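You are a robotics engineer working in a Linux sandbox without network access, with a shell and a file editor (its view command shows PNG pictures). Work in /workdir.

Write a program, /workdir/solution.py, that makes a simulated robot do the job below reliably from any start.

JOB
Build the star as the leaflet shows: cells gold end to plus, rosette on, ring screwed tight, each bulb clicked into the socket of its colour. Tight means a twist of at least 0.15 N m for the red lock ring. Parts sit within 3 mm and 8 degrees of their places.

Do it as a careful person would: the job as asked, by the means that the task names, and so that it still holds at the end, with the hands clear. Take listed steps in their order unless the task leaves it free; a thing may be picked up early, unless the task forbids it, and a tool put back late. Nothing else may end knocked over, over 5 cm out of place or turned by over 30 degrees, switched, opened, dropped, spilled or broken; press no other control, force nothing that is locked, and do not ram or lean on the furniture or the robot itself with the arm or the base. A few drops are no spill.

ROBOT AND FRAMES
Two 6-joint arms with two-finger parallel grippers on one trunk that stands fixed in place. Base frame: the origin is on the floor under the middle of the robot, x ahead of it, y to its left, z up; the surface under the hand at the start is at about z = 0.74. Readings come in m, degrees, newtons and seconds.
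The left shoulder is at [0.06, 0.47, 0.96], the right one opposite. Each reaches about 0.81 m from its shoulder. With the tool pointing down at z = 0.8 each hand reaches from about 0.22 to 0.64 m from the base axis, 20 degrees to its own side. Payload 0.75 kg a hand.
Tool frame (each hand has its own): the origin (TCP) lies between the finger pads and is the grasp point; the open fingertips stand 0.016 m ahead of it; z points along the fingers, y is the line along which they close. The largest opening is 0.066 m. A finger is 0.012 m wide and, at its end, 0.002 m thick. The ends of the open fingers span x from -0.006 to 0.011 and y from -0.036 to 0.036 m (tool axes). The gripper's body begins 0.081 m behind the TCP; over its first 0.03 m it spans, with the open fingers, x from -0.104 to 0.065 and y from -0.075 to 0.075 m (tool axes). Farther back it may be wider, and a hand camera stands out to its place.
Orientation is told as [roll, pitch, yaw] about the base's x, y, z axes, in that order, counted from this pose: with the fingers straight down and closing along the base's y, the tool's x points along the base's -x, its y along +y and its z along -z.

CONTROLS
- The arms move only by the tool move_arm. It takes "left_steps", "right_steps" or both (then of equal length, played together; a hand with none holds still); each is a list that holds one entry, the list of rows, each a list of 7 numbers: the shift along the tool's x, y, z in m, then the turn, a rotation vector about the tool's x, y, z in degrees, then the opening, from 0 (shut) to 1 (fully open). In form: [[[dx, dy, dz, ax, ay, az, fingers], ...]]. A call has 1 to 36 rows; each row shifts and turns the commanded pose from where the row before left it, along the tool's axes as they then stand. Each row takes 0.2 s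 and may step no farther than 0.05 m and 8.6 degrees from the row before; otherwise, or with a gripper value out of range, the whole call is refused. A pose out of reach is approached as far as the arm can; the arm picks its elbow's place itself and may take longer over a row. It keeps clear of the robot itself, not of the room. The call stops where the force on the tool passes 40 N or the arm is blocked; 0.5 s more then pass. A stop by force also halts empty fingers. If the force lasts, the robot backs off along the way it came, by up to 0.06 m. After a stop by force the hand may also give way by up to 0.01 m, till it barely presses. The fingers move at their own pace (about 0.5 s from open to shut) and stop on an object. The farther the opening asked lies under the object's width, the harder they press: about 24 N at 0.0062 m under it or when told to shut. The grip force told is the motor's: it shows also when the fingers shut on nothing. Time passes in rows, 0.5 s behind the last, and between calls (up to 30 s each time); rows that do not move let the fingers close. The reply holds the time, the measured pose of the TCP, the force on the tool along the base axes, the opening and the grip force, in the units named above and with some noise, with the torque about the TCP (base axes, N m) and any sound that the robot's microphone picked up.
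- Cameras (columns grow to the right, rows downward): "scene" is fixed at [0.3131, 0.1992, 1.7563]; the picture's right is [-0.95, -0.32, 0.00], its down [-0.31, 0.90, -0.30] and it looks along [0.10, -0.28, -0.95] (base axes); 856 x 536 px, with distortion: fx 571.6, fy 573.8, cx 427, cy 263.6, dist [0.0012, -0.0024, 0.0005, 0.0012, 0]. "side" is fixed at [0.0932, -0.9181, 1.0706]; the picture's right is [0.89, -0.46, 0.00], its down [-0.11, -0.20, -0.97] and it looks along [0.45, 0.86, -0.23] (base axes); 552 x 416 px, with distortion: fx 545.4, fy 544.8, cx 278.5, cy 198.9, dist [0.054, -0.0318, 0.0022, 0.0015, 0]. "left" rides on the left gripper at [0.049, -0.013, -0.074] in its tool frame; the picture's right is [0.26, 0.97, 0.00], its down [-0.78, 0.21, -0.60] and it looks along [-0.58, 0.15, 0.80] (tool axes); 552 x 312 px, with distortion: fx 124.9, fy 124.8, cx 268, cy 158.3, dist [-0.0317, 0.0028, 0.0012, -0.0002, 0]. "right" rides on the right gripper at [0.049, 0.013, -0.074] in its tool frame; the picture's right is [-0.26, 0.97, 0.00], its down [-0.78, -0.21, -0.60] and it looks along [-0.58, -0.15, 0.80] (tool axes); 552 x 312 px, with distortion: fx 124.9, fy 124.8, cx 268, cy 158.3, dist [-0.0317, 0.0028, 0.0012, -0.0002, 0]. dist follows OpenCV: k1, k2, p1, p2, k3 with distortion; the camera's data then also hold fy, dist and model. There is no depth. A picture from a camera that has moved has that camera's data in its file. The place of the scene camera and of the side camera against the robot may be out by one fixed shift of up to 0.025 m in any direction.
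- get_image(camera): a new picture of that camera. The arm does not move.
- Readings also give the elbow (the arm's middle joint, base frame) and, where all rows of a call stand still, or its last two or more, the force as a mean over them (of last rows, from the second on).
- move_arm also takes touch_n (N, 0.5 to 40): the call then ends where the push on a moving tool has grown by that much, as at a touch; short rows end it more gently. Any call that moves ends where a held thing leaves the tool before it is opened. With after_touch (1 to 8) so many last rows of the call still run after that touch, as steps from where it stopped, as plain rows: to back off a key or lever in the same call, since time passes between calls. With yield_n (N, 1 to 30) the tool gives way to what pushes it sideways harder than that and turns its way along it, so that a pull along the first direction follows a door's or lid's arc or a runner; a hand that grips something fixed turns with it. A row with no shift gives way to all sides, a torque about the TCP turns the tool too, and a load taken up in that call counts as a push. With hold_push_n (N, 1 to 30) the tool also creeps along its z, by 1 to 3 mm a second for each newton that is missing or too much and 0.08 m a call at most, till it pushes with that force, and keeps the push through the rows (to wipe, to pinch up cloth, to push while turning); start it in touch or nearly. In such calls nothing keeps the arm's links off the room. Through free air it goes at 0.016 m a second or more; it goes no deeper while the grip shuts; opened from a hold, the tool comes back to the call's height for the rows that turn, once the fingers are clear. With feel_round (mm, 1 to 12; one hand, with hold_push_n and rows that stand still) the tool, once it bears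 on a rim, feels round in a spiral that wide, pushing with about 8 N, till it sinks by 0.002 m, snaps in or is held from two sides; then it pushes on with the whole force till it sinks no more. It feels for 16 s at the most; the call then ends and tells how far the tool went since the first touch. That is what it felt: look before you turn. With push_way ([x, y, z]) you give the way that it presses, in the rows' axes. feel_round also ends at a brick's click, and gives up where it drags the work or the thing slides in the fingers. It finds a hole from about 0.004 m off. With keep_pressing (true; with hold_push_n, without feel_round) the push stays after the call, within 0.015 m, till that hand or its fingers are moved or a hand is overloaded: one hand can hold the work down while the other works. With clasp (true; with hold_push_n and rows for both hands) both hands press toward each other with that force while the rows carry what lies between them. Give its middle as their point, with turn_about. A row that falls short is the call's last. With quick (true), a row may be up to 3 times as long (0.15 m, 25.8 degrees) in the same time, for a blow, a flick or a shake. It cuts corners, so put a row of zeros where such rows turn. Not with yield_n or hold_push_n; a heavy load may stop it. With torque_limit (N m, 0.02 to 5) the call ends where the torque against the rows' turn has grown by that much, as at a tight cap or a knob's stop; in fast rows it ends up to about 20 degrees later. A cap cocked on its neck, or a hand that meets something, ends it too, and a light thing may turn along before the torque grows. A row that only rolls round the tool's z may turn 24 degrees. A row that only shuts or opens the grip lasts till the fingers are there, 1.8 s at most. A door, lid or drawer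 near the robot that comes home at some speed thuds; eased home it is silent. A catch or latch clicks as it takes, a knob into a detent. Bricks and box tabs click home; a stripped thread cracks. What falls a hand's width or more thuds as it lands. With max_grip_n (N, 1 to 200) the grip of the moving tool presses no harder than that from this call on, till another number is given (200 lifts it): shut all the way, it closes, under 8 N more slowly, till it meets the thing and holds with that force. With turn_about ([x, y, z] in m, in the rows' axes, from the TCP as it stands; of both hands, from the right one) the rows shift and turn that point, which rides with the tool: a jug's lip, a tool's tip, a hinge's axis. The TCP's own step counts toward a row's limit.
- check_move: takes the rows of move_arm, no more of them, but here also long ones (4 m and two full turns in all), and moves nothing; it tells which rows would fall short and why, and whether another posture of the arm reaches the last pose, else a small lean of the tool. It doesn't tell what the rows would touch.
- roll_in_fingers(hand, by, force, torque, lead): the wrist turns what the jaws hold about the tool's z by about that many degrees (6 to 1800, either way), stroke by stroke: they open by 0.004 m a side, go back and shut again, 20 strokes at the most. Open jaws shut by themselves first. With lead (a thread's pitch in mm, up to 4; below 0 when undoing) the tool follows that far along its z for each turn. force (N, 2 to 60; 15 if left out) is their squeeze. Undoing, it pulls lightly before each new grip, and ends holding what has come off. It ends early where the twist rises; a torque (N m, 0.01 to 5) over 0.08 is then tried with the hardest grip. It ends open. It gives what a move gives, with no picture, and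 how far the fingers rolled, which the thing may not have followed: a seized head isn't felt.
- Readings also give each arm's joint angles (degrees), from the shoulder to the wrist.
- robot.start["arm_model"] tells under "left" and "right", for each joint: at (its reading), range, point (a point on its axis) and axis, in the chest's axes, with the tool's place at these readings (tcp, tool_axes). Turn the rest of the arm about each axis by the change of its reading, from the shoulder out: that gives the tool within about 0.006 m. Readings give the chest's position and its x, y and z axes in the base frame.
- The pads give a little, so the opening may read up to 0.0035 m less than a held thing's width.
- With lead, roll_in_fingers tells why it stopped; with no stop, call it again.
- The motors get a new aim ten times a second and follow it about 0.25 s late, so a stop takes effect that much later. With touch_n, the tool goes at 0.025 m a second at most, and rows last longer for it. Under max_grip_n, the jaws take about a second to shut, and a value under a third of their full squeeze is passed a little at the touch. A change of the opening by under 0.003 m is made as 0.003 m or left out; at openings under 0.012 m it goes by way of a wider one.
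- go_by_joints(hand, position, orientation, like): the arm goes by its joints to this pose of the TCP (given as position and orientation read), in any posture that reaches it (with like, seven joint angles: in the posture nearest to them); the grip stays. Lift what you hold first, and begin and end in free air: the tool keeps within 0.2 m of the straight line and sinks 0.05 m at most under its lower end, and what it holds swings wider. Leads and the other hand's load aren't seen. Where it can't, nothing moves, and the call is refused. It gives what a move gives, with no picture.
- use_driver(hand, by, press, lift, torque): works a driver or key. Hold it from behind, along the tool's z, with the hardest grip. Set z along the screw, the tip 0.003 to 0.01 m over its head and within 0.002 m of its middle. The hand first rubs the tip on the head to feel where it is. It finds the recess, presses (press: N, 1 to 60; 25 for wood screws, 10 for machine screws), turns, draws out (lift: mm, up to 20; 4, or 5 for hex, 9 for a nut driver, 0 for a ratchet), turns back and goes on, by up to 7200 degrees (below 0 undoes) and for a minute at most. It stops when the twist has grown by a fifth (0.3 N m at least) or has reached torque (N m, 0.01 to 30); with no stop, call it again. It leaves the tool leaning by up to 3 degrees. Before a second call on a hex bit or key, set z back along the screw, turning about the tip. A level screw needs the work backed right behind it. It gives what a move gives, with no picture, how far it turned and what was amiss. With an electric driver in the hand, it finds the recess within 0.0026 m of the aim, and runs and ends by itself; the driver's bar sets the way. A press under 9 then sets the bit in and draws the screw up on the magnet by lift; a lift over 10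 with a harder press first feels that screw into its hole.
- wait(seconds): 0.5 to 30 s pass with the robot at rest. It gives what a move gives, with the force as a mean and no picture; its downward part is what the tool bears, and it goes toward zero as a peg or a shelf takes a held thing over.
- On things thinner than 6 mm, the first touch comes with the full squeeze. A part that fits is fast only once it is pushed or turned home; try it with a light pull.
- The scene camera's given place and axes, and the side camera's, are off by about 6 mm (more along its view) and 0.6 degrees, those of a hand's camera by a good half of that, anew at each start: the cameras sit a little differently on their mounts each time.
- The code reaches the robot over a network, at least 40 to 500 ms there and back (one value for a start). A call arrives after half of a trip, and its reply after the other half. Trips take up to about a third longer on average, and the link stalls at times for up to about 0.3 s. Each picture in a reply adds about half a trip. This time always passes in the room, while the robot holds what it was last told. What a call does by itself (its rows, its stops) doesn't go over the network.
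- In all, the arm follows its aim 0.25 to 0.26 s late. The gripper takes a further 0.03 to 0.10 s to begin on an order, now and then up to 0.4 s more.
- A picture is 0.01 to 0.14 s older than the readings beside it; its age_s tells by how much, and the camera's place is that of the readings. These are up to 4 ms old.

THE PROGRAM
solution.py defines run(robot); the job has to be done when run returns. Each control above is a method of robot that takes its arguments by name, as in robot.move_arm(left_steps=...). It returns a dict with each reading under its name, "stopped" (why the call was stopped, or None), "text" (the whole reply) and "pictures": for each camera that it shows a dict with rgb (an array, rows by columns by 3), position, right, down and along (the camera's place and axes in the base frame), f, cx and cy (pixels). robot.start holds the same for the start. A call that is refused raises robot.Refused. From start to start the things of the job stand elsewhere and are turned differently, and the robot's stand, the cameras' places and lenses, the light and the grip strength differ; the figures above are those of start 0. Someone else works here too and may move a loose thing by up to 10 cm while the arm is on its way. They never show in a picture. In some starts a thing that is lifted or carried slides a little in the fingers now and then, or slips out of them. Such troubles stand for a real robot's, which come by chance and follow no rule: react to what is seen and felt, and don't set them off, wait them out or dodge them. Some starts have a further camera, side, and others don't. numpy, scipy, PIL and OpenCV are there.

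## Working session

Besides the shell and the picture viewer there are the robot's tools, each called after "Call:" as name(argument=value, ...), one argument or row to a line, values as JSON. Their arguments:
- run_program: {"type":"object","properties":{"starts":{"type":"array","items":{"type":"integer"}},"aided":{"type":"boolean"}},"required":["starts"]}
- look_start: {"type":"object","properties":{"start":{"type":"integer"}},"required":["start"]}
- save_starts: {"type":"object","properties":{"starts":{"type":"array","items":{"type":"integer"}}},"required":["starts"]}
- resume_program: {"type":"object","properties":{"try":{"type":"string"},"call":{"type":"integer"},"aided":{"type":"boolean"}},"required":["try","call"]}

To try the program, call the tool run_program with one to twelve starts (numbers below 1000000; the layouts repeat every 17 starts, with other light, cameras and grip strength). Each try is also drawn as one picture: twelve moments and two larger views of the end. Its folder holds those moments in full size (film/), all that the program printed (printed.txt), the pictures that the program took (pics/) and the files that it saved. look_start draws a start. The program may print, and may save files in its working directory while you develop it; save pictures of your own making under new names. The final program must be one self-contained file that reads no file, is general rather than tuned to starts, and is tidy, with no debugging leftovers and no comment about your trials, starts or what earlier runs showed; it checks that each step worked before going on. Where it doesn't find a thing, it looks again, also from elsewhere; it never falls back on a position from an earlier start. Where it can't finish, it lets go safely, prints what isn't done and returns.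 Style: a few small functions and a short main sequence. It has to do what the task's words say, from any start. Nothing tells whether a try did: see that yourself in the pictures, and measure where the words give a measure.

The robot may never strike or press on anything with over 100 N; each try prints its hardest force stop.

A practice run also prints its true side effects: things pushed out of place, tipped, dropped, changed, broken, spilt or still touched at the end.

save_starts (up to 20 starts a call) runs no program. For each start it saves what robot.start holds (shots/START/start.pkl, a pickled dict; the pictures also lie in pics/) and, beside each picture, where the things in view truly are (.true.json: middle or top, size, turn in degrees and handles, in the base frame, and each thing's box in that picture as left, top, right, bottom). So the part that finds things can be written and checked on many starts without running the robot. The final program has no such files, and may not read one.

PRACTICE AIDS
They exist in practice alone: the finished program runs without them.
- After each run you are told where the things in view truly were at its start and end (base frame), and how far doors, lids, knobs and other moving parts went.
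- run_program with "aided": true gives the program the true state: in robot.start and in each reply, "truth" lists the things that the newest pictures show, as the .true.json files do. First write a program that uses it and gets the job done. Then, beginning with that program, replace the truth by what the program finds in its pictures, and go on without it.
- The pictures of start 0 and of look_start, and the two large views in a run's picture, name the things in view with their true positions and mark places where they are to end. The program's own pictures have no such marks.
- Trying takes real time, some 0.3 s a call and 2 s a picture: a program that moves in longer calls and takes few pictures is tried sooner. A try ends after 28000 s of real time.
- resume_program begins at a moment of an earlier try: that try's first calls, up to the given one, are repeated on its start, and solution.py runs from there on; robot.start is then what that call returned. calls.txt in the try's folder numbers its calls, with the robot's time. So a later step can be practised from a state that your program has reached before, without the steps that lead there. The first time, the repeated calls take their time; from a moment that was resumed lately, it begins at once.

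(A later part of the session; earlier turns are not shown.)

```bash
cd /workdir && cat src/40_finding.py
```

```text
# ----------------------------------------------------------------- finding

def is_lying(pose):
    return abs(pose[2, 2]) < 0.7


def slack(pose, level=0.008, height=0.0005, dip=0.2):
    """How far a thing at rest may be from a guess, along and about its own axes."""
    return (height, level, level, 10, dip, 0.01) if is_lying(pose) else (level, level, height, dip, dip, 4)


def measure(views, thing, guess, **doubts):
    """The pose of a thing that should be near a guess; None if the views do not show it there."""
    if guess is None:
        return None
    found = fit(views, thing.shape, guess, slack(guess, **doubts))
    return found.pose if found.share > thing.enough else None


def match_outline(view, colour, corners, yaws):
    """The level pose in which an outline best covers a patch of one colour."""
    step, half = 0.004, 46
    patch = within(view.colours(map_points(TABLE + corners[0, 2], step)), COLOURS[colour]).astype(np.float32)
    matches = []
    for yaw in yaws:
        pixels = np.round(apply(turn("z", yaw), corners)[:, 1::-1] / step + half).astype(np.int32)
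        body = cv2.fillPoly(np.zeros((2 * half + 1,) * 2, np.float32), [pixels], 1)
        mask = 2.5 * body - 1.5 * cv2.dilate(body, np.ones((13, 13)))
        match = cv2.filter2D(patch, -1, mask, borderType=cv2.BORDER_CONSTANT) / body.sum()
        matches.append((match.max(), yaw, *MAP_CORNER + step * np.array(np.unravel_index(match.argmax(), match.shape))))
    _, yaw, x, y = max(matches)
    return shift(x, y, TABLE) @ turn("z", yaw)


def guess_star(view):
    """Match the star's white outline, then turn it by the colours of the sockets."""
    outline = match_outline(view, "white", STAR_CORNERS, range(0, 72, 6))
    disc = polar(np.array([[0.008], [0.013]]), np.arange(0, 360, 30), BOARD)
    return max((outline @ turn("z", 72 * k) for k in range(5)),
               key=lambda pose: sum(within(view.colours(apply(pose, disc + centre)), COLOURS[colour]).sum()
                                    for colour, centre in SOCKETS.items()))


def stencils(part, pose, step):
    """For each colour of a part seen from above: where it should be, less where it should not, and its weight."""
    half = int((np.abs(part.profile).max() + 0.008) / step)
    x, y = np.mgrid[-half:half + 1, -half:half + 1] * step
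    if is_lying(pose):
        along, across = x * pose[0, 2] + y * pose[1, 2], np.abs(x * pose[1, 2] - y * pose[0, 2])
        areas = [(colour, across < np.interp(along, *np.transpose(profile), 0, 0)) for colour, profile in part.bands]
    else:
        areas = [(part.bands[-1][0], (np.hypot(x, y) >= part.bore) & (np.hypot(x, y) < part.profile[:, 1].max()))]
    body = np.any([area for _, area in areas], 0).astype(np.uint8)
    around = cv2.dilate(body, np.ones((7, 7))) > cv2.dilate(body, np.ones((3, 3)))
    for colour, area in areas:
        beside = around & (cv2.dilate(area.astype(np.uint8), np.ones((7, 7))) > 0)
        yield colour, (area / area.sum() - beside / beside.sum()).astype(np.float32), area.sum() / body.sum()


def spot(view, part, taken=(), near=None, step=0.002):
    """Search the table, or the part of it near a point, for a part; taken lists points and radii to leave out."""
    guesses = []
    for rest in part.rests:
        points = map_points(rest[2, 3] + part.profile[-1, 0] * bool(part.bore), step)
        if near is not None:
            x, y = np.clip(((near[:2] - MAP_CORNER) / step).astype(int), 0, np.array(points.shape[:2]) - 1)
            points = points[max(x - 95, 0):x + 95, max(y - 95, 0):y + 95]
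        hsv, free = view.colours(points), points[..., 0] < 0.8
        for point, radius in taken:
            free &= norm(points[..., :2] - point[:2], axis=2) > radius
        masks = {colour: within(hsv, COLOURS[colour]).astype(np.float32) for colour, _ in part.bands}
        matches = []
        for yaw in range(0, 360, 15 if is_lying(rest) else 360):
            pose = turn("z", yaw) @ rest
            match = free * np.prod([np.maximum(cv2.filter2D(masks[colour], -1, stencil), 0.03)**weight
                                    for colour, stencil, weight in stencils(part, pose, step)], 0)
            matches.append((match.max(), shift(*points.reshape(-1, 3)[match.argmax(), :2]) @ pose))
        guesses.append(max(matches, key=lambda entry: entry[0]))
    fits = [fit([view], part.shape, guess, slack(guess)) for score, guess in guesses if score > 0.4]
    best = max(fits, key=lambda found: found.share, default=None)
    return best.pose if best and best.share > 0.4 else None


def find(view, thing, taken=(), near=None, **doubts):
    """The pose of a thing where it was last seen, else wherever the view shows it; None if it does not."""
    pose = measure([view], thing, thing.pose, **doubts)
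    if pose is not None:
        return pose
    if isinstance(thing, Part):
        return spot(view, thing, taken, near)
    if isinstance(thing, Block):
        return measure([view], thing, match_outline(view, "pine", thing.corners, range(0, 180, 6)))
    return measure([view], thing, guess_star(view), **doubts)
```

```bash
cd /workdir && cat src/50_arm.py src/60_planning.py
```

```text
# -------------------------------------------------------------------- arms

FULL_OPENING = 0.066
TRAVEL_HEIGHT = 0.865
# How far each joint rests from its aim after turning backward (row 0) or forward (row 1),
# and how much farther for each metre by which the hand's weight acts on it.
LAGS = np.array([[0.17, 0.38, 0.23, 0.06, 0.24, 0.15], [-0.15, -0.37, -0.3, -0.18, -0.23, -0.14]])
SAGS = np.array([[0, 4.4, 1.9, 0, 2.7, 0], [0, 1.2, 1.2, 0, 2.4, 0]])
# Points of the gripper that may hang lowest.
HAND_CORNERS = np.array([[0, 0, FINGERTIP], [0.065, 0, -0.081], [-0.104, 0, -0.094], [0, 0.075, -0.081],
                         [0, -0.075, -0.081]])


def between(a, b, part):
    step = to_step(inv(a) @ b)
    return a @ from_step(part * step)


def row_count(a, b, stride, swing=6.0):
    step = to_step(inv(a) @ b)
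    return int(max(norm(step[:3]) / stride, norm(step[3:]) / swing)) + 1


class Arm:
    """One arm: its calibration, its camera and moves that make up for the friction in its joints.

    Joint angles here are true ones, the readings plus the calibrated offsets.
    """

    def __init__(self, robot, side):
        self.robot, self.side, self.reply = robot, side, robot.start
        self.offsets, self.mount_error, self.cast = np.zeros(6), np.zeros(6), None
        self.command = self.read_pose()
        self.mount = inv(self.command) @ camera_pose(robot.start["pictures"][side])
        self.read_q = self.aim = self.read_joints(self.command)
        self.opening, self.load, self.held, self.width = FULL_OPENING, None, None, FULL_OPENING

    def reading(self, name):
        return self.reply[f"{self.side}_{name}"]

    def read_pose(self):
        roll, pitch, yaw = self.reading("orientation")
        return (shift(*self.reading("position")) @ turn("z", yaw) @ turn("y", pitch) @ turn("x", roll)
                @ turn("y", 180))

    def read_joints(self, pose, doubt=0.04):
        """The joint readings, made finer by the tool pose read with them."""
        q = np.delete(self.reading("joint angles"), 2) * ([-1, 1, 1, -1, 1, -1] if self.side == "left" else 1)
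        scale = np.repeat([1e-4, 0.05], 3)
        for _ in range(1 if doubt < 0.1 else 2):
            here = forward(self.side, q)
            miss = np.r_[pose[:3, 3] - here[:3, 3], to_step(pose @ inv(here))[3:]] / scale
            slopes = jacobian(self.side, q, np.zeros(3)) / scale[:, None]
            q = q + np.linalg.solve(slopes.T @ slopes + np.eye(6) / doubt**2, slopes.T @ miss)
        return q

    @property
    def q(self):
        return self.read_q + self.offsets

    @property
    def pose(self):
        return forward(self.side, self.q)

    def camera(self, tool):
        return tool @ self.mount @ from_step(self.mount_error)

    def look(self):
        picture = self.robot.get_image(camera=self.side)["pictures"][self.side]
        self.read_q = self.read_joints(camera_pose(picture) @ inv(self.mount), 0.5)
        pose = self.camera(self.pose)
        return View(picture, pose, white_of(picture, pose, self.cast))

    def find_mount(self):
        """Tell from the outline of the fingers how the camera truly sits on the hand."""
        view = self.look()
        view.pose = self.mount
        found = fit([view], finger_shape(self.reading("opening")), np.eye(4), (0.003, 0.003, 0.004, 0.3, 0.3, 0.3),
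                    (16, 10, 6, 4, 2))
        self.mount_error = to_step(inv(self.mount) @ inv(found.pose) @ self.mount)
        return found.count > 45

    def solve(self, pose, near=None):
        """Joint angles for a pose with the wrist well bent, or the nearest to given ones; None if out of reach."""
        options = [q for q in postures(self.side, pose)
                   if np.all((q - self.offsets > JOINT_LOW - (near is not None) * 4)
                             & (q - self.offsets < JOINT_HIGH + (near is not None) * 4))]
        if near is not None:
            return min(options, key=lambda q: np.abs(q - near).sum(), default=None)
        return next((q for q in options if q[4] > 20), None)

    def take(self, reply):
        self.reply = reply
        self.read_q = self.read_joints(self.read_pose())
        if "commanded pose is now" in (reply["stopped"] or ""):
            self.command, self.aim = self.read_pose(), self.read_q

    def send(self, aims, **options):
        """Play a list of motor aims as rows; tells whether they ran to their end."""
        rows = []
        for aim in aims:
            start, end = self.command, forward(self.side, aim)
            count = row_count(start, end, 0.048, 8.4)
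            step = to_step(inv(start) @ between(start, end, 1 / count))
            for k in range(1, count + 1):
                pose = between(start, end, k / count)
                rows.append([*to_step(inv(self.command) @ pose).tolist(), self.opening / FULL_OPENING])
                self.command = pose
            self.aim = aim
        for first in range(0, len(rows), 36):
            self.take(self.robot.move_arm(**{f"{self.side}_steps": [rows[first:first + 36]]}, **options))
            if self.reply["stopped"]:
                return False
        return True

    def aims_for(self, path):
        """Motor aims for a path: each joint aims ahead by its lag; one that stays aims between its lags."""
        aims, last, ways = [], self.q, np.full(6, 0.5)
        for q in path:
            turning = np.abs(q - last) > 0.02
            ways, last = np.where(turning, q > last, ways), np.where(turning, q, last)
            back, ahead = LAGS - SAGS * np.degrees(jacobian(self.side, q, [0, 0, -0.12])[2])
            aims.append(last - self.offsets - back - ways * (ahead - back))
        return aims

    def path_through(self, poses):
        path = [self.q]
        for pose in poses:
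            path.append(self.solve(pose, path[-1]))
            if path[-1] is None:
                raise Trouble(f"the {self.side} hand cannot reach a pose")
        return path[1:]

    def check_move(self):
        if self.reply["stopped"]:
            raise Trouble(f"the {self.side} hand was {self.reply['stopped']}")

    def follow(self, path):
        aims = self.aims_for(path)
        self.send(aims + aims[-1:])
        self.check_move()

    def line(self, goal):
        """Go straight to a pose."""
        count = row_count(self.pose, goal, 0.01)
        self.follow(self.path_through([between(self.pose, goal, k / count) for k in range(1, count + 1)]))

    def hop(self, goal):
        """Go to a pose close by, given as an absolute one, since the small errors of rows add up."""
        aim, = self.aims_for(self.path_through([goal]))
        command = forward(self.side, aim)
        angles = Rotation.from_matrix((command @ turn("y", 180))[:3, :3]).as_euler("xyz", degrees=True)
        try:
            reply = self.robot.go_by_joints(hand=self.side, position=command[:3, 3].tolist(),
                                            orientation=angles.tolist(), like=self.reading("joint angles"))
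            self.command, self.aim = command, aim
            self.take(reply)
        except self.robot.Refused:
            self.send([aim] * 2)
        self.check_move()

    def descend(self, goal, heights, way=UP):
        for height in heights:
            self.hop(shift(*height * way) @ goal)

    def press(self, force, **options):
        """Go down until the tool bears with a force; tells whether something snapped in."""
        self.send([self.aim] * 3, hold_push_n=force, push_way=(-self.command[2, :3]).tolist(), **options)
        return "snap" in self.reply["text"]

    def raised(self, q):
        """The same tool attitude with the gripper and its load at the height for travel, or as near as it gets."""
        pose = forward(self.side, q)
        corners = np.r_[HAND_CORNERS, apply(self.held, self.load.points[::50])] if self.load else HAND_CORNERS
        rise = max(0.0, TRAVEL_HEIGHT - apply(pose, corners)[:, 2].min())
        inward = (SHOULDER[self.side] - pose[:3, 3]) * [1, 1, 0]
        for draw in np.arange(0, 0.2, 0.02):
            higher = self.solve(shift(*(rise * UP + draw * inward)) @ pose, q)
            if higher is not None:
                return higher
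        return q

    def sweep(self, a, b, stride=0.035):
        count = max(row_count(forward(self.side, a), forward(self.side, b), stride), int(np.abs(b - a).max() / 7) + 1)
        return [a + (b - a) * k / count for k in range(1, count + 1)]

    def travel(self, goal):
        """Rise, swing over and come down to a pose."""
        end = self.solve(goal)
        if end is None:
            raise Trouble(f"the {self.side} hand cannot reach a pose")
        up, over = self.raised(self.q), self.raised(end)
        self.follow(self.sweep(self.q, up) + [self.raised(q) for q in self.sweep(up, over)] + self.sweep(over, end, 0.025))

    def roll(self, angles, **options):
        """Turn the last joint alone by these steps; tells whether they ran to their end."""
        rows = [[0, 0, 0, 0, 0, angle, self.opening / FULL_OPENING] for angle in angles]
        self.command, self.aim = self.command @ turn("z", sum(angles)), self.aim + [0, 0, 0, 0, 0, sum(angles)]
        self.take(self.robot.move_arm(**{f"{self.side}_steps": [rows]}, **options))
        return not self.reply["stopped"]

    def twist(self):
        """The torque that resists a clockwise roll."""
        return -self.read_pose()[:3, 2] @ self.reading("ft_torque")

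    def fingers(self, opening):
        self.opening = min(opening, FULL_OPENING)
        self.send([self.aim])
        return self.reading("opening")

    def grips(self):
        """Whether the shut fingers stand as wide apart as what they should hold."""
        return self.opening == 0 and -0.005 < self.reading("opening") - self.width < 0.001

    def park(self):
        sign = np.sign(SHOULDER[self.side][1])
        rest = pointing([0.25, 0.6 * sign, 1.0], 35 * sign, 0)
        if gap(self.pose, rest) > 0.03:
            self.travel(rest)


# ------------------------------------------------------------- calibration

Sighting = namedtuple("Sighting", "arm session read_q seen root")


def sight_star(arm, session, guess):
    """Measure the star in the hand camera's frame; None if it cannot be made out."""
    view = arm.look()
    loose = (0.02, 0.02, 0.015, 5, 5, 6)
    found = fit([view], star_shape, guess, loose, (10, 7, 4, 3, 2))
    if found.count < 150:
        other = fit([view], star_shape, guess_star(view), loose, (10, 7, 7, 4, 3, 2))
        found = max(found, other, key=lambda entry: entry.count)
    if found.count < 100:
        return None
    if arm.cast is None:
        white = white_of(view.picture, view.pose, None)
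        arm.cast = white / white[0]
    covariance = inv(found.weights + np.diag(1 / np.square(loose))) + np.diag(np.repeat([0.0005, 0.1], 3)**2)
    return Sighting(arm, session, arm.read_q, inv(view.pose) @ found.pose, np.linalg.cholesky(inv(covariance)).T)


def calibrate(arms, sightings, stars):
    """Fit joint offsets and camera mounts so that all sightings of a session agree; gives the stars' poses."""
    spread = np.r_[np.tile([2, 0.5, 0.5, 4, 2, 4, 0.0005, 0.0005, 0.0007, 0.2, 0.2, 0.2], 2), 0.002,
                   np.tile([0.1, 0.1, 30], len(stars))]
    mounts = [arm.mount_error for arm in arms]

    def unpack(values):
        values = values * spread
        for k, arm in enumerate(arms):
            arm.offsets, arm.mount_error = values[12 * k:12 * k + 6], mounts[k] + values[12 * k + 6:12 * k + 12]
        return [shift(star[0, 3] + x, star[1, 3] + y, TABLE + values[24]) @ turn("z", bearing(star[:, 0]) + yaw)
                for star, (x, y, yaw) in zip(stars, values[25:].reshape(-1, 3))]

    def misses(values):
        poses = unpack(values)
        return np.concatenate([values] + [
            root @ to_step(inv(arm.camera(forward(arm.side, q + arm.offsets)) @ seen) @ poses[session])
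            for arm, session, q, seen, root in sightings])

    rough = least_squares(misses, np.zeros(len(spread)), max_nfev=6)
    return unpack(least_squares(misses, rough.x, loss="soft_l1", f_scale=2, max_nfev=10).x)


# ---------------------------------------------------------------- planning

GRID = 0.002
# The point of the tool that is brought to a part's axis, and how much wider than the part the fingers open.
PINCH, PLAY = np.array([0.003, 0, 0.008]), 0.012
Grasp = namedtuple("Grasp", "cost arm attitude width")
Plan = namedtuple("Plan", "cost grasp target")


def cell_of(points):
    index = np.round((points[..., :2] - MAP_CORNER) / GRID).astype(int)
    return tuple(np.clip(index[..., k], 0, round(MAP_SIZE[k] / GRID) - 1) for k in (0, 1))


def widen(heights, margin):
    return cv2.dilate(heights, cv2.getStructuringElement(cv2.MORPH_ELLIPSE, (2 * round(margin / GRID) + 1,) * 2))


class Relief:
    """The heights of the table, the robot's stand, the leaflet and some things, to tell where there is room."""

    def __init__(self, things):
        self.things, x = things, map_points(0, GRID)[..., 0]
        self.heights = np.select([x < 0.205, x > 0.79], [0.845, 1.0], TABLE).astype(np.float32)
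        for thing in things:
            points = apply(thing.pose, thing.points)
            np.maximum.at(self.heights, cell_of(points), points[:, 2].astype(np.float32))
        self.widened = [widen(self.heights, margin) for margin in (0.002, 0.006, 0.012)]

    def including(self, thing):
        return Relief([*self.things, thing])

    def room(self, points, level):
        return (points[:, 2] - self.widened[level][cell_of(points)]).min()

    def crowding(self, tool, opening):
        """0 where the hand has ample room, 1 or 2 where it has less and infinity where it does not fit."""
        finger = FINGER_POINTS + [0, opening / 2, 0]
        fingers, body = apply(tool, np.r_[finger, finger * [1, -1, 1]]), apply(tool, HAND_POINTS)
        fingers[:, 2] = np.maximum(fingers[:, 2], TABLE + 0.002)
        if self.room(fingers, 0) < 0.001 or self.room(body, 1) < 0.005:
            return np.inf
        return int(self.room(fingers, 1) < 0.001) + int(self.room(body, 2) < 0.01)


def strain(arm, tool):
    """How near a pose is to the arm's limits; infinity if it, or the way down to it, is beyond them."""
    q = arm.solve(tool)
    if q is None or arm.solve(shift(z=0.04) @ tool, q) is None:
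        return np.inf
    spare = np.minimum(q - arm.offsets - JOINT_LOW, JOINT_HIGH - q + arm.offsets)
    return 2 * (np.maximum(0, 1 - spare / [10, 12, 20, 25, 10, 25])**2).sum() + max(0, 1 - (q[4] - 20) / 15)**2


def way_up(tool):
    """The direction nearest to straight up that runs along the finger pads."""
    way = UP - tool[2, 1] * tool[:3, 1]
    return way / norm(way)


def grip_pose(thing, attitude, width):
    """The tool's pose on a thing, with the open fingertips just off its floor, and how far that raised it.

    The attitude is a heading, counted from a lying thing's axis, a tilt toward it and a lean to the side.
    """
    heading, tilt, lean = attitude
    pose, flat = thing.pose, is_lying(thing.pose)
    centre = pose[:3, 3] + max(thing.floor, 0) * UP
    floor = pose[2, 3] + (max(thing.floor, -thing.width / 2) if flat else thing.floor)
    heading += bearing(pose[:, 2]) * flat
    tool = shift(*centre) @ turn("z", heading) @ turn("x", lean) @ turn("y", 180 - tilt) @ shift(*-PINCH)
    tips = np.array(list(product((-0.002, 0.008), np.array([-1, 1]) * (width + PLAY + 0.005) / 2, [FINGERTIP])))
    rise = max(0, floor + 0.0015 - apply(tool, tips)[:, 2].min()) / way_up(tool)[2]
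    return shift(*rise * way_up(tool)) @ tool, rise * flat


def grasps(arms, thing, relief):
    """The ways to grip a thing where it rests, best first."""
    ways = [((heading, tilt, 0), thing.width, 0) for heading in range(0, 360, 20) for tilt in (0, 15, 25, 35, 45)]
    if is_lying(thing.pose):
        ways = [((end + skew, tilt, lean), thing.width, (skew / 12)**2 + (lean / 15)**2) for end, skew, tilt, lean
                in product((0, 180), (0, -18, 18), (-45, -40, -35, -30, -15, 0, 15, 30, 45), range(-30, 31, 10))]
        if thing.name == "cell":
            ways += [((side, tilt, 0), 0.05, 3) for side in (-90, 90) for tilt in (0, 15, 25, 35, 45)]
    found = []
    for attitude, width, cost in ways:
        tool, rise = grip_pose(thing, attitude, width)
        for arm in arms if rise < 0.0085 else ():
            total = cost + (attitude[1] / 50)**2 + (max(rise - 0.002, 0) / 0.004)**2 + strain(arm, tool)
            if total < np.inf:
                found.append(Grasp(total + relief.crowding(tool, width + PLAY), arm, attitude, width))
    return sorted((grasp for grasp in found if grasp.cost < np.inf), key=lambda grasp: grasp.cost)


def placing(arm, held, width, target, relief):
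    """The cost of the best way to put a held part at a target, and the target spun about its axis for it."""
    best = np.inf, target
    for spin in range(0, 360, 6):
        tool = target @ turn("z", spin) @ inv(held)
        cost = (angle_between(tool[:3, 2], -UP) / 50)**2 + (tool[2, 1] / 0.25)**2
        cost += strain(arm, tool) if cost < min(best[0], 6) else np.inf
        if cost < best[0]:
            cost += relief.crowding(tool, width + 0.006)
            best = min(best, (cost, target @ turn("z", spin)), key=lambda entry: entry[0])
    return best


def plan_move(options, thing, target, relief):
    """The best of some grasps for taking a thing to a target, at an infinite cost if none of them will do."""
    best, known = Plan(np.inf, None, None), {}
    for grasp in options:
        if grasp.cost >= best.cost:
            break
        held = inv(grip_pose(thing, grasp.attitude, grasp.width)[0]) @ thing.pose
        key = grasp.arm, grasp.width, *np.round(held[:3, 2], 2)
        if key not in known:
            known[key] = placing(grasp.arm, held, grasp.width, target, relief)[0]
        if grasp.cost + known[key] < best.cost:
            best = Plan(grasp.cost + known[key], grasp, target)
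    return best


def free_rests(part, arm, occupied):
    """Poses in which a part could lie for an arm, those with most room, in good reach and close by first."""
    points = map_points(TABLE, 0.04).reshape(-1, 3)
    clear = GRID * cv2.distanceTransform((~occupied).astype(np.uint8), cv2.DIST_L2, 3)[cell_of(points)]
    rests = []
    for point, room in zip(points, clear - np.abs(part.profile).max()):
        inward = (SHOULDER[arm.side] - point)[:2]
        if room > 0.012 and 0.25 < norm(inward) < 0.6 and abs(point[1]) < 0.54:
            cost = abs(norm(inward) - 0.45) - 3 * min(room, 0.04) + 0.3 * norm(point - part.pose[:3, 3])
            rests += [(cost + abs(yaw) / 1500, shift(*point[:2]) @ turn("z", bearing(inward) + yaw) @ part.rests[0])
                      for yaw in ((0, 30, -30, 60, -60, 90, -90) if is_lying(part.rests[0]) else (0,))]
    return [pose for _, pose in sorted(rests, key=lambda entry: entry[0])]


def plan_fitting(arms, part, star, relief):
    return plan_move(grasps(arms, part, relief.including(part)), part, star.pose @ part.seat, relief)


def plan_detour(arms, part, star, relief, keep_free=False):
    """The best way to lay a part down elsewhere, counting what it costs to fit it from there."""
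    options, best = grasps(arms, part, relief.including(part)), Plan(np.inf, None, None)
    able = [SHOULDER[side] for side in {grasp.arm.side for grasp in options}]
    later = Relief([star if thing.name == star.name else thing for thing in relief.things])
    for arm in sorted(arms, key=lambda arm: norm(SHOULDER[arm.side] - part.pose[:3, 3])):
        rests = [rest for rest in free_rests(part, arm, (relief.heights > TABLE + 0.002) | keep_free)
                 if any(norm((shoulder - rest[:3, 3])[:2]) < 0.62 for shoulder in able)]
        for count, rest in enumerate(rests[:50]):
            if best.cost < 4 + count / 5:
                break
            plan = plan_move(options, part, rest, relief)
            if plan.cost / 2 < best.cost:
                onward = plan_fitting([arm], part.at(rest), star, later).cost
                best = min(best, plan._replace(cost=plan.cost / 2 + min(onward, 30)), key=lambda entry: entry.cost)
    return best


# With its post here and a socket toward the right shoulder, all of the star is in good reach.
BEST_PLACE = np.array([0.405, 0.01, TABLE])


def glide(start, end, late=1, turn_late=1, count=12):
    """Level poses from one to another; the shift along y and the turn come late by these powers."""
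    way, swing = end[:3, 3] - start[:3, 3], wrap(bearing(end[:, 0]) - bearing(start[:, 0]))
    return [shift(*start[:3, 3] + way * [part, part**late, 0]) @ turn("z", bearing(start[:, 0]) + swing * part**turn_late)
            for part in np.linspace(0, 1, count)]


def swept(path, margin):
    """The cells of the table that the star passes over or near."""
    area = np.zeros(np.round(MAP_SIZE / GRID).astype(int), np.uint8)
    for pose in path:
        outline = [np.c_[cell_of(apply(pose, STAR_CORNERS))[::-1]].astype(np.int32)]
        cv2.polylines(cv2.fillPoly(area, outline, 1), outline, True, 1, round(2 * margin / GRID))
    return area > 0


def in_the_way(things, area):
    return [thing for thing in things if thing.pose is not None and area[cell_of(apply(thing.pose, thing.points[::7]))].any()]


def plan_slide(star, blocks, parts):
    """The way along which to slide the star into good reach, past the blocks and through few parts."""
    best, yaw = (np.inf, None), bearing(star.pose[:, 0])
    for x, y, skew in product((0, -0.015, 0.015, -0.03, 0.03), (0, -0.015, 0.015, -0.03, 0.03), (0, -8, 8, -16, 16)):
        point = BEST_PLACE + [x, y, 0]
        swing = (bearing(SHOULDER["right"] - point) + skew - SOCKET_ANGLE["orange"] - yaw) % 72
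        for swing, late, turn_late in product((swing, swing - 72), (1, 3), (1, 3, 0.5)):
            cost = (x * x + y * y) / 0.015**2 + (skew / 8)**2 + (swing / 45)**2 + 0.1 * (late != 1) + 0.1 * (turn_late != 1)
            if cost < best[0]:
                way = star.pose, shift(*point) @ turn("z", yaw + swing), late, turn_late
                path = glide(*way)[1:]
                cost += 8 * len(in_the_way(blocks, swept(path, 0.008))) + len(in_the_way(parts, swept(path, 0.016)))
                best = min(best, (cost, way), key=lambda entry: entry[0])
    return glide(*best[1], count=40)
```

```bash
cd /workdir && cat src/70_bench.py src/80_handling.py src/90_job.py
```

```text
# ------------------------------------------------------------------- bench

# Poses from which a hand camera is calibrated: distance short of the star, heading, tilt, roll and height.
LOOKOUTS = [(0, 0, 25, 0, 0.93), (0, 30, 10, -60, 0.9), (0.17, 20, 50, 0, 0.88), (0.2, -15, 30, 20, 0.95),
            (0, -35, 35, 0, 0.88), (0, -30, 10, 60, 0.9)]
AFAR = {"level": 0.02, "height": 0.02, "dip": 0.6}


class Bench:
    """The robot and what it knows of the things on the table."""

    def __init__(self, robot):
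        self.robot, self.arms = robot, [Arm(robot, side) for side in SHOULDER]
        self.star = Thing("star frame", star_shape, STAR_POINTS, 0.25, 0.026, 0.042)
        self.blocks = [Block("bulb holder", 0.19, 0.11, 0.018), Block("cell rest", 0.07, 0.084, 0.0065)]
        self.cells, self.rosette, self.ring = [make_cell(0.04), make_cell(-0.04)], make_rosette(), make_ring()
        self.bulbs = [make_bulb(colour) for colour in ("white", *SOCKETS)]
        self.parts = [*self.cells, self.rosette, self.ring, *self.bulbs]
        self.scene_pose = camera_pose(robot.start["pictures"]["scene"])
        self.sightings, self.stars, self.home = [], [], None

    def set_star(self, pose):
        self.star.pose = pose
        for part in self.parts:
            part.pose = pose @ part.seat if part.seated else part.pose

    def relief(self, without=None):
        return Relief([thing for thing in [self.star, *self.blocks, *self.parts]
                       if thing.pose is not None and thing is not without])

    def taken(self, part):
        """Points and radii where something else might be mistaken for a part."""
        return ([(apply(self.star.pose, centre), 0.018) for centre in SOCKETS.values()]
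                + [(self.star.pose[:3, 3], 0.062)]
                + [(other.pose[:3, 3], 0.012) for other in self.parts if other is not part and other.pose is not None])

    def scene(self):
        picture = self.robot.get_image(camera="scene")["pictures"]["scene"]
        return View(picture, self.scene_pose, white_of(picture, self.scene_pose, None))

    def overview(self):
        """Move both arms aside, and find the star in a picture of the scene camera."""
        for arm in self.arms:
            arm.park()
        for _ in range(3):
            view = self.scene()
            pose = find(view, self.star, **AFAR)
            if pose is not None:
                self.set_star(pose)
                return view
        raise Trouble("the star frame is not to be seen")

    def calibrate(self):
        """Look at the star from several sides with both hands; then bring the scene camera into line."""
        for _ in range(3):
            self.overview()
            before, sightings = self.star.pose, []
            for arm in self.arms:
                outward = bearing(before[:3, 3] - SHOULDER[arm.side])
                for short, heading, tilt, roll, height in LOOKOUTS:
                    poses = (pointing(before[:3, 3] * [1, 1, 0] - polar(short + more, outward, -height),
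                                      outward + heading, tilt) @ turn("z", roll) for more in np.arange(0, 0.3, 0.02))
                    pose = next((pose for pose in poses if arm.solve(pose) is not None), None)
                    if pose is not None:
                        arm.travel(pose)
                        sightings.append(sight_star(arm, len(self.stars), before))
                arm.park()
            self.overview()
            sightings = [sighting for sighting in sightings if sighting]
            if gap(before, self.star.pose) < 0.003 and len(sightings) >= 8:
                self.sightings += sightings
                self.stars = calibrate(self.arms, self.sightings, self.stars + [before])
                self.scene_pose = self.stars[-1] @ inv(self.star.pose) @ self.scene_pose
                return self.set_star(self.stars[-1])
        raise Trouble("the hand cameras could not be calibrated")

    def locate(self, view, part):
        """Search a view for a part, which may also lie on a block or on the star."""
        part.pose = spot(view, part, self.taken(part))
        for under, top in [(self.star, STAR_CORNERS)] + [(under, under.corners) for under in self.blocks]:
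            if under.pose is not None and part.pose is not None and covers(apply(under.pose, top), part.pose[:3, 3]):
                raised = shift(z=top[0, 2] * (is_lying(part.pose) or part.bore > 0)) @ part.pose
                part.pose = fit([view], part.shape, raised, slack(raised)).pose

    def survey(self):
        """Bring the poses of all loose things up to date; those not seen become None."""
        view = self.overview()
        for thing in self.blocks:
            thing.pose = find(view, thing)
        loose = [part for part in self.parts if not part.seated]
        for part in loose:
            part.pose = measure([view], part, part.pose)
        for part in loose:
            if part.pose is None:
                self.locate(view, part)

    def search(self, part):
        """Look for a part from above with the hand cameras."""
        for arm in self.arms:
            for reach, heading in ((0.45, -55), (0.45, -25), (0.4, 5), (0.3, -80)):
                heading *= np.sign(SHOULDER[arm.side][1])
                arm.travel(pointing(SHOULDER[arm.side] + polar(reach, heading, 0.04), heading, 0))
                self.locate(arm.look(), part)
                if part.pose is not None:
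                    return
            arm.park()
        raise Trouble(f"the {part.name} is not to be seen")


# ---------------------------------------------------------------- handling

def has_moved(before, after):
    return gap(before, after) > 0.012 or angle_between(before[:3, 2], after[:3, 2]) > 15


def squared(held):
    """A pose in the tool's frame after the pads have centred the thing and brought its axis into line."""
    axis = held[:3, 2] * ([0, 1, 0] if abs(held[1, 2]) > 0.7 else [1, 0, 1])
    pose = from_step([0, 0, 0, *np.degrees(np.cross(held[:3, 2], axis / norm(axis)))]) @ held
    pose[:3, 3] = held[:3, 3] * [1, 0, 1]
    return pose


def in_hand(arm, view):
    """The pose of the held part in the tool's frame, measured anew; as it was if it cannot be made out."""
    if not arm.grips():
        raise Trouble(f"the {arm.load.name} slipped from the fingers")
    found = fit([view], arm.load.shape, arm.pose @ arm.held, (0.003, 0.003, 0.003, 5, 5, 5), (12, 8, 5, 3, 2))
    note('  in hand', round(found.share, 2), mm(to_step(inv(arm.held) @ inv(arm.pose) @ found.pose)), arm.reading('opening'))  # dev
    return inv(arm.pose) @ found.pose if found.share > 0.8 * arm.load.enough else arm.held


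def approach(bench, arm, tool, width):
    """Bring the open hand to stand over a pose, with the other arm out of the way; gives its view."""
    for other in bench.arms:
        if other is not arm:
            other.park()
    arm.width = width
    arm.fingers(width + PLAY)
    arm.travel(shift(*0.04 * way_up(tool)) @ tool)
    return arm.look()


def grip(bench, thing, grasp):
    """Measure a thing from close by and shut the fingers on it, a little higher if they catch on something wider."""
    arm, planned = grasp.arm, thing.pose
    note('grip', thing.name, arm.side, grasp.attitude, grasp.width, round(grasp.cost, 1))  # dev
    view = approach(bench, arm, grip_pose(thing, grasp.attitude, grasp.width)[0], grasp.width)
    thing.pose = find(view, thing, bench.taken(thing), planned[:3, 3], height=0.002, dip=1)
    if thing.pose is None or has_moved(planned, thing.pose):
        raise Trouble(f"the {thing.name} is not where it was")
    tool = grip_pose(thing, grasp.attitude, grasp.width)[0]
    for rise in (0, 0.002):
        arm.descend(shift(z=rise) @ tool, (0.022, 0.009, 0), way_up(tool))
        note('  down', mm(to_step(inv(planned) @ thing.pose)), err(arm, tool, PINCH))  # dev
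        arm.held = squared(inv(arm.pose) @ thing.pose)
        opening = arm.fingers(0)
        if arm.grips():
            return
        arm.fingers(grasp.width + PLAY)
        note('  shut to', opening)  # dev
        if opening < grasp.width:
            break
    raise Trouble(f"the fingers found no hold on the {thing.name}")


def pick(bench, part, grasp):
    arm = grasp.arm
    grip(bench, part, grasp)
    arm.load = part
    arm.line(shift(*0.035 * way_up(arm.pose)) @ arm.pose)
    arm.held = in_hand(arm, arm.look())


def release(arm):
    """Ease off, open the fingers a little and draw the hand up and away."""
    arm.load = None
    arm.hop(arm.pose)
    arm.fingers(arm.width + 0.007)
    arm.line(shift(*0.035 * way_up(arm.pose)) @ arm.pose)


def carry(bench, arm, target, height):
    """Bring the held part to stand over a target; gives the target, spun to suit the hand."""
    cost, target = placing(arm, arm.held, arm.width, target, bench.relief(arm.load))
    note('  carry', round(cost, 1), mm(to_step(target))[:3])  # dev
    if cost == np.inf:
        raise Trouble(f"the hand has no room to put the {arm.load.name}")
    hover = shift(z=height) @ target @ inv(arm.held)
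    (arm.travel if gap(arm.pose, hover) > 0.03 else arm.line)(hover)
    return target


def lay_down(bench, arm, rest):
    rest = carry(bench, arm, rest, 0.03)
    arm.held = in_hand(arm, arm.look())
    arm.descend(rest @ inv(arm.held), (0.01, 0))
    arm.load.pose = rest
    release(arm)


def line_up(bench, arm):
    """Hover over the held part's seat until the part and the star are as expected; gives the seat's pose."""
    part, star = arm.load, bench.star
    for _ in range(3):
        planned, held = star.pose, arm.held
        seat = inv(planned) @ carry(bench, arm, planned @ part.seat, part.entry + 0.025)
        view = arm.look()
        arm.held = in_hand(arm, view)
        pose = measure([view], star, planned, level=0.006, height=0.003, dip=0.5)
        note('  hover', pose is not None and mm(to_step(inv(planned) @ pose)))  # dev
        pose = measure([bench.scene()], star, planned) if pose is None else pose
        if pose is None:
            break
        bench.set_star(pose)
        if not has_moved(planned, pose) and angle_between(held[:3, 2], arm.held[:3, 2]) < 6:
            return pose @ seat
    raise Trouble("the star frame is not where it was")


def push_home(bench, arm):
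    """Feel the held part into its seat and push until it is home."""
    part = arm.load
    for harder in (0, 4, 8):
        seat = line_up(bench, arm)
        foot = np.array([0, 0, 0 if is_lying(seat) else part.profile[0, 0]])
        arm.descend(shift(z=part.entry) @ seat @ inv(arm.held), (0.012, 0.003))
        note('  settled', np.round((apply(arm.pose @ arm.held, foot) - apply(seat, foot)) * 1e3, 1))  # dev
        snapped = arm.press(part.push + harder * (part.bore == 0), feel_round=4)
        miss = apply(arm.pose @ arm.held, foot) - apply(seat, foot)
        note('  pressed', np.round(miss * 1e3, 1), heard(arm))  # dev
        if snapped or part.bore and miss[2] < 0.012:
            return release(arm)
        arm.line(shift(z=0.02) @ arm.pose)
    raise Trouble(f"the {part.name} did not go into its seat")


def let_go(bench):
    """After a mishap, put back what is still held and take the hands away."""
    for arm in bench.arms:
        with suppress(Trouble):
            if arm.load and arm.grips():
                lay_down(bench, arm, arm.load.pose)
        with suppress(Trouble):
            if arm.pose[2, 3] < TRAVEL_HEIGHT or arm.opening == 0:
                release(arm)
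        with suppress(Trouble):
            arm.park()


# --------------------------------------------------------------------- job

EASY = 7.0
TIGHT = 0.3


def move_aside(bench, part, plan):
    if plan.grasp is None:
        raise Trouble(f"the {part.name} is out of reach")
    pick(bench, part, plan.grasp)
    lay_down(bench, plan.grasp.arm, plan.target)


def slide_star(bench):
    """Clear the way and slide the star, by its post, to where the hands reach all of it."""
    star = bench.star
    bench.survey()
    loose = [part for part in bench.parts if not part.seated]
    path = plan_slide(star, bench.blocks, loose)
    note('slide', mm(to_step(path[0]))[[0, 1, 5]], mm(to_step(path[-1]))[[0, 1, 5]], [p.name for p in in_the_way(loose + bench.blocks, swept(path, 0.01))])  # dev
    for _ in loose:
        blocking = in_the_way(loose, swept(path, 0.016))
        if not blocking:
            break
        part = max(blocking, key=lambda part: len(grasps(bench.arms, part, bench.relief())))
        move_aside(bench, part, plan_detour(bench.arms, part, star.at(path[-1]), bench.relief(part), swept(path, 0.02)))
        bench.survey()
    star.width = bench.ring.width if bench.ring.seated else star.width
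    star.floor = bench.ring.seat[2, 3] + 0.003 if bench.rosette.seated else star.floor
    steps = [pose @ inv(path[0]) for pose in path]
    costs = {grasp: grasp.cost + max(strain(grasp.arm, step @ grip_pose(star, grasp.attitude, star.width)[0])
                                     for step in steps[3::6]) for grasp in grasps(bench.arms, star, bench.relief())}
    if gap(path[0], star.pose) > 0.012 or min(costs.values(), default=np.inf) == np.inf:
        raise Trouble("the star frame cannot be slid as planned")
    grasp = min(costs, key=costs.get)
    grip(bench, star, grasp)
    grasp.arm.follow(grasp.arm.path_through([step @ grasp.arm.pose for step in steps]))
    release(grasp.arm)
    star.pose = bench.home = path[-1]
    bench.calibrate()
    note('slid', mm(to_step(inv(path[-1]) @ star.pose)));residuals(bench)  # dev


def install(bench, part):
    """Fit a part, by way of a better place on the table if no single grip will do."""
    for detours in range(3):
        bench.survey()
        if gap(bench.star.pose, bench.home) > 0.04:
            slide_star(bench)
            bench.survey()
        if part.pose is None:
            bench.search(part)
        relief = bench.relief(part)
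        plan = plan_fitting(bench.arms, part, bench.star, relief)
        note('plan', part.name, round(plan.cost, 1))  # dev
        if plan.cost > EASY * (1 + detours):
            detour = plan_detour(bench.arms, part, bench.star, relief)
            note('detour', round(detour.cost, 1))  # dev
            if detour.cost < plan.cost or plan.grasp is None:
                move_aside(bench, part, detour)
                continue
        pick(bench, part, plan.grasp)
        push_home(bench, plan.grasp.arm)
        return check_seat(bench, part, plan.grasp.arm.look())
    raise Trouble(f"no grip was found for fitting the {part.name}")


def check_seat(bench, part, view):
    seat = bench.star.pose @ part.seat
    high = shift(z=0.009 * (part is bench.ring)) @ seat
    found = fit([view], part.shape, high, slack(high, 0.004, 0.003, 4))  # dev
    note('  seat', round(found.share, 2), mm(to_step(inv(high) @ found.pose)))  # dev
    part.seated, part.pose = True, seat


def tighten(bench):
    """Screw the ring down in strokes of the wrist, then bear on it, so that the star stays, and twist it tight."""
    star, ring = bench.star, bench.ring
    bench.overview()
    post = star.pose[:3, 3] + (POST_TOP + FINGERTIP) * UP
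    arm = min(bench.arms, key=lambda arm: norm(post - SHOULDER[arm.side]))
    heading = bearing(post - SHOULDER[arm.side]) + 135
    view = approach(bench, arm, pointing(post, heading, 0), ring.width)
    pose = measure([view], star, star.pose, level=0.006, height=0.003, dip=0.5)
    seen = None if pose is None else measure([view], ring, shift(z=0.005) @ pose @ ring.seat, level=0.001, height=0.006)
    if seen is None:
        raise Trouble("the ring is not to be seen on the post")
    note('tighten', arm.side, arm.q.round(), mm(to_step(inv(pose) @ seen)))  # dev
    arm.descend(pointing([*pose[:2, 3], seen[2, 3] + 0.005 + FINGERTIP], heading, 0), (0.022, 0.009, 0))
    for _ in range(9):
        arm.fingers(0)
        if not arm.grips():
            raise Trouble("the fingers found no hold on the ring")
        free = arm.roll([10] * 27, hold_push_n=4, torque_limit=0.1)
        note('  stroke', mm(to_step(inv(pose) @ arm.pose))[:3], arm.q[5].round(), round(arm.twist(), 2), heard(arm))  # dev
        for _ in range(0 if free else 12):
            arm.roll([1.5, 1, 0, 0, 0], hold_push_n=12)
            note('  twist', mm(to_step(inv(pose) @ arm.pose))[:3], arm.q[5].round(1), round(arm.twist(), 2), arm.reading('force'), heard(arm))  # dev
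            if arm.twist() > TIGHT:
                return release(arm)
        arm.hop(arm.pose)
        arm.fingers(ring.width + PLAY)
        arm.roll([(-135 - arm.read_q[5]) / 14] * 14)
        arm.hop(arm.pose)
    raise Trouble("the ring does not get tight")


def get_ready(bench):
    for arm in bench.arms:
        arm.park()
        if not arm.find_mount():
            raise Trouble(f"the {arm.side} camera does not show the fingers")
    bench.calibrate()


def attempt(bench, step, *parts):
    """Do a step, and after a mishap try it again; tells whether it worked."""
    for _ in range(6):
        try:
            step(bench, *parts)
            return True
        except Trouble as trouble:
            print(f"Trouble: {trouble}.")
            note('TROUBLE', trouble)  # dev
            let_go(bench)
    return False


def run(robot):
    bench = Bench(robot)
    white, *coloured = bench.bulbs
    done = (attempt(bench, get_ready) and attempt(bench, slide_star)
            and all(attempt(bench, install, part) for part in [*bench.cells, bench.rosette, bench.ring])
            and attempt(bench, tighten) and attempt(bench, install, white))
    if done:
        coloured.sort(key=lambda bulb: -norm((bench.star.pose @ bulb.seat)[:3, 3] - SHOULDER["right"]))
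        done = all([attempt(bench, install, bulb) for bulb in coloured])
    let_go(bench)
    print("The star is built." if done else f"Not done: {[part.name for part in bench.parts if not part.seated]}")
```

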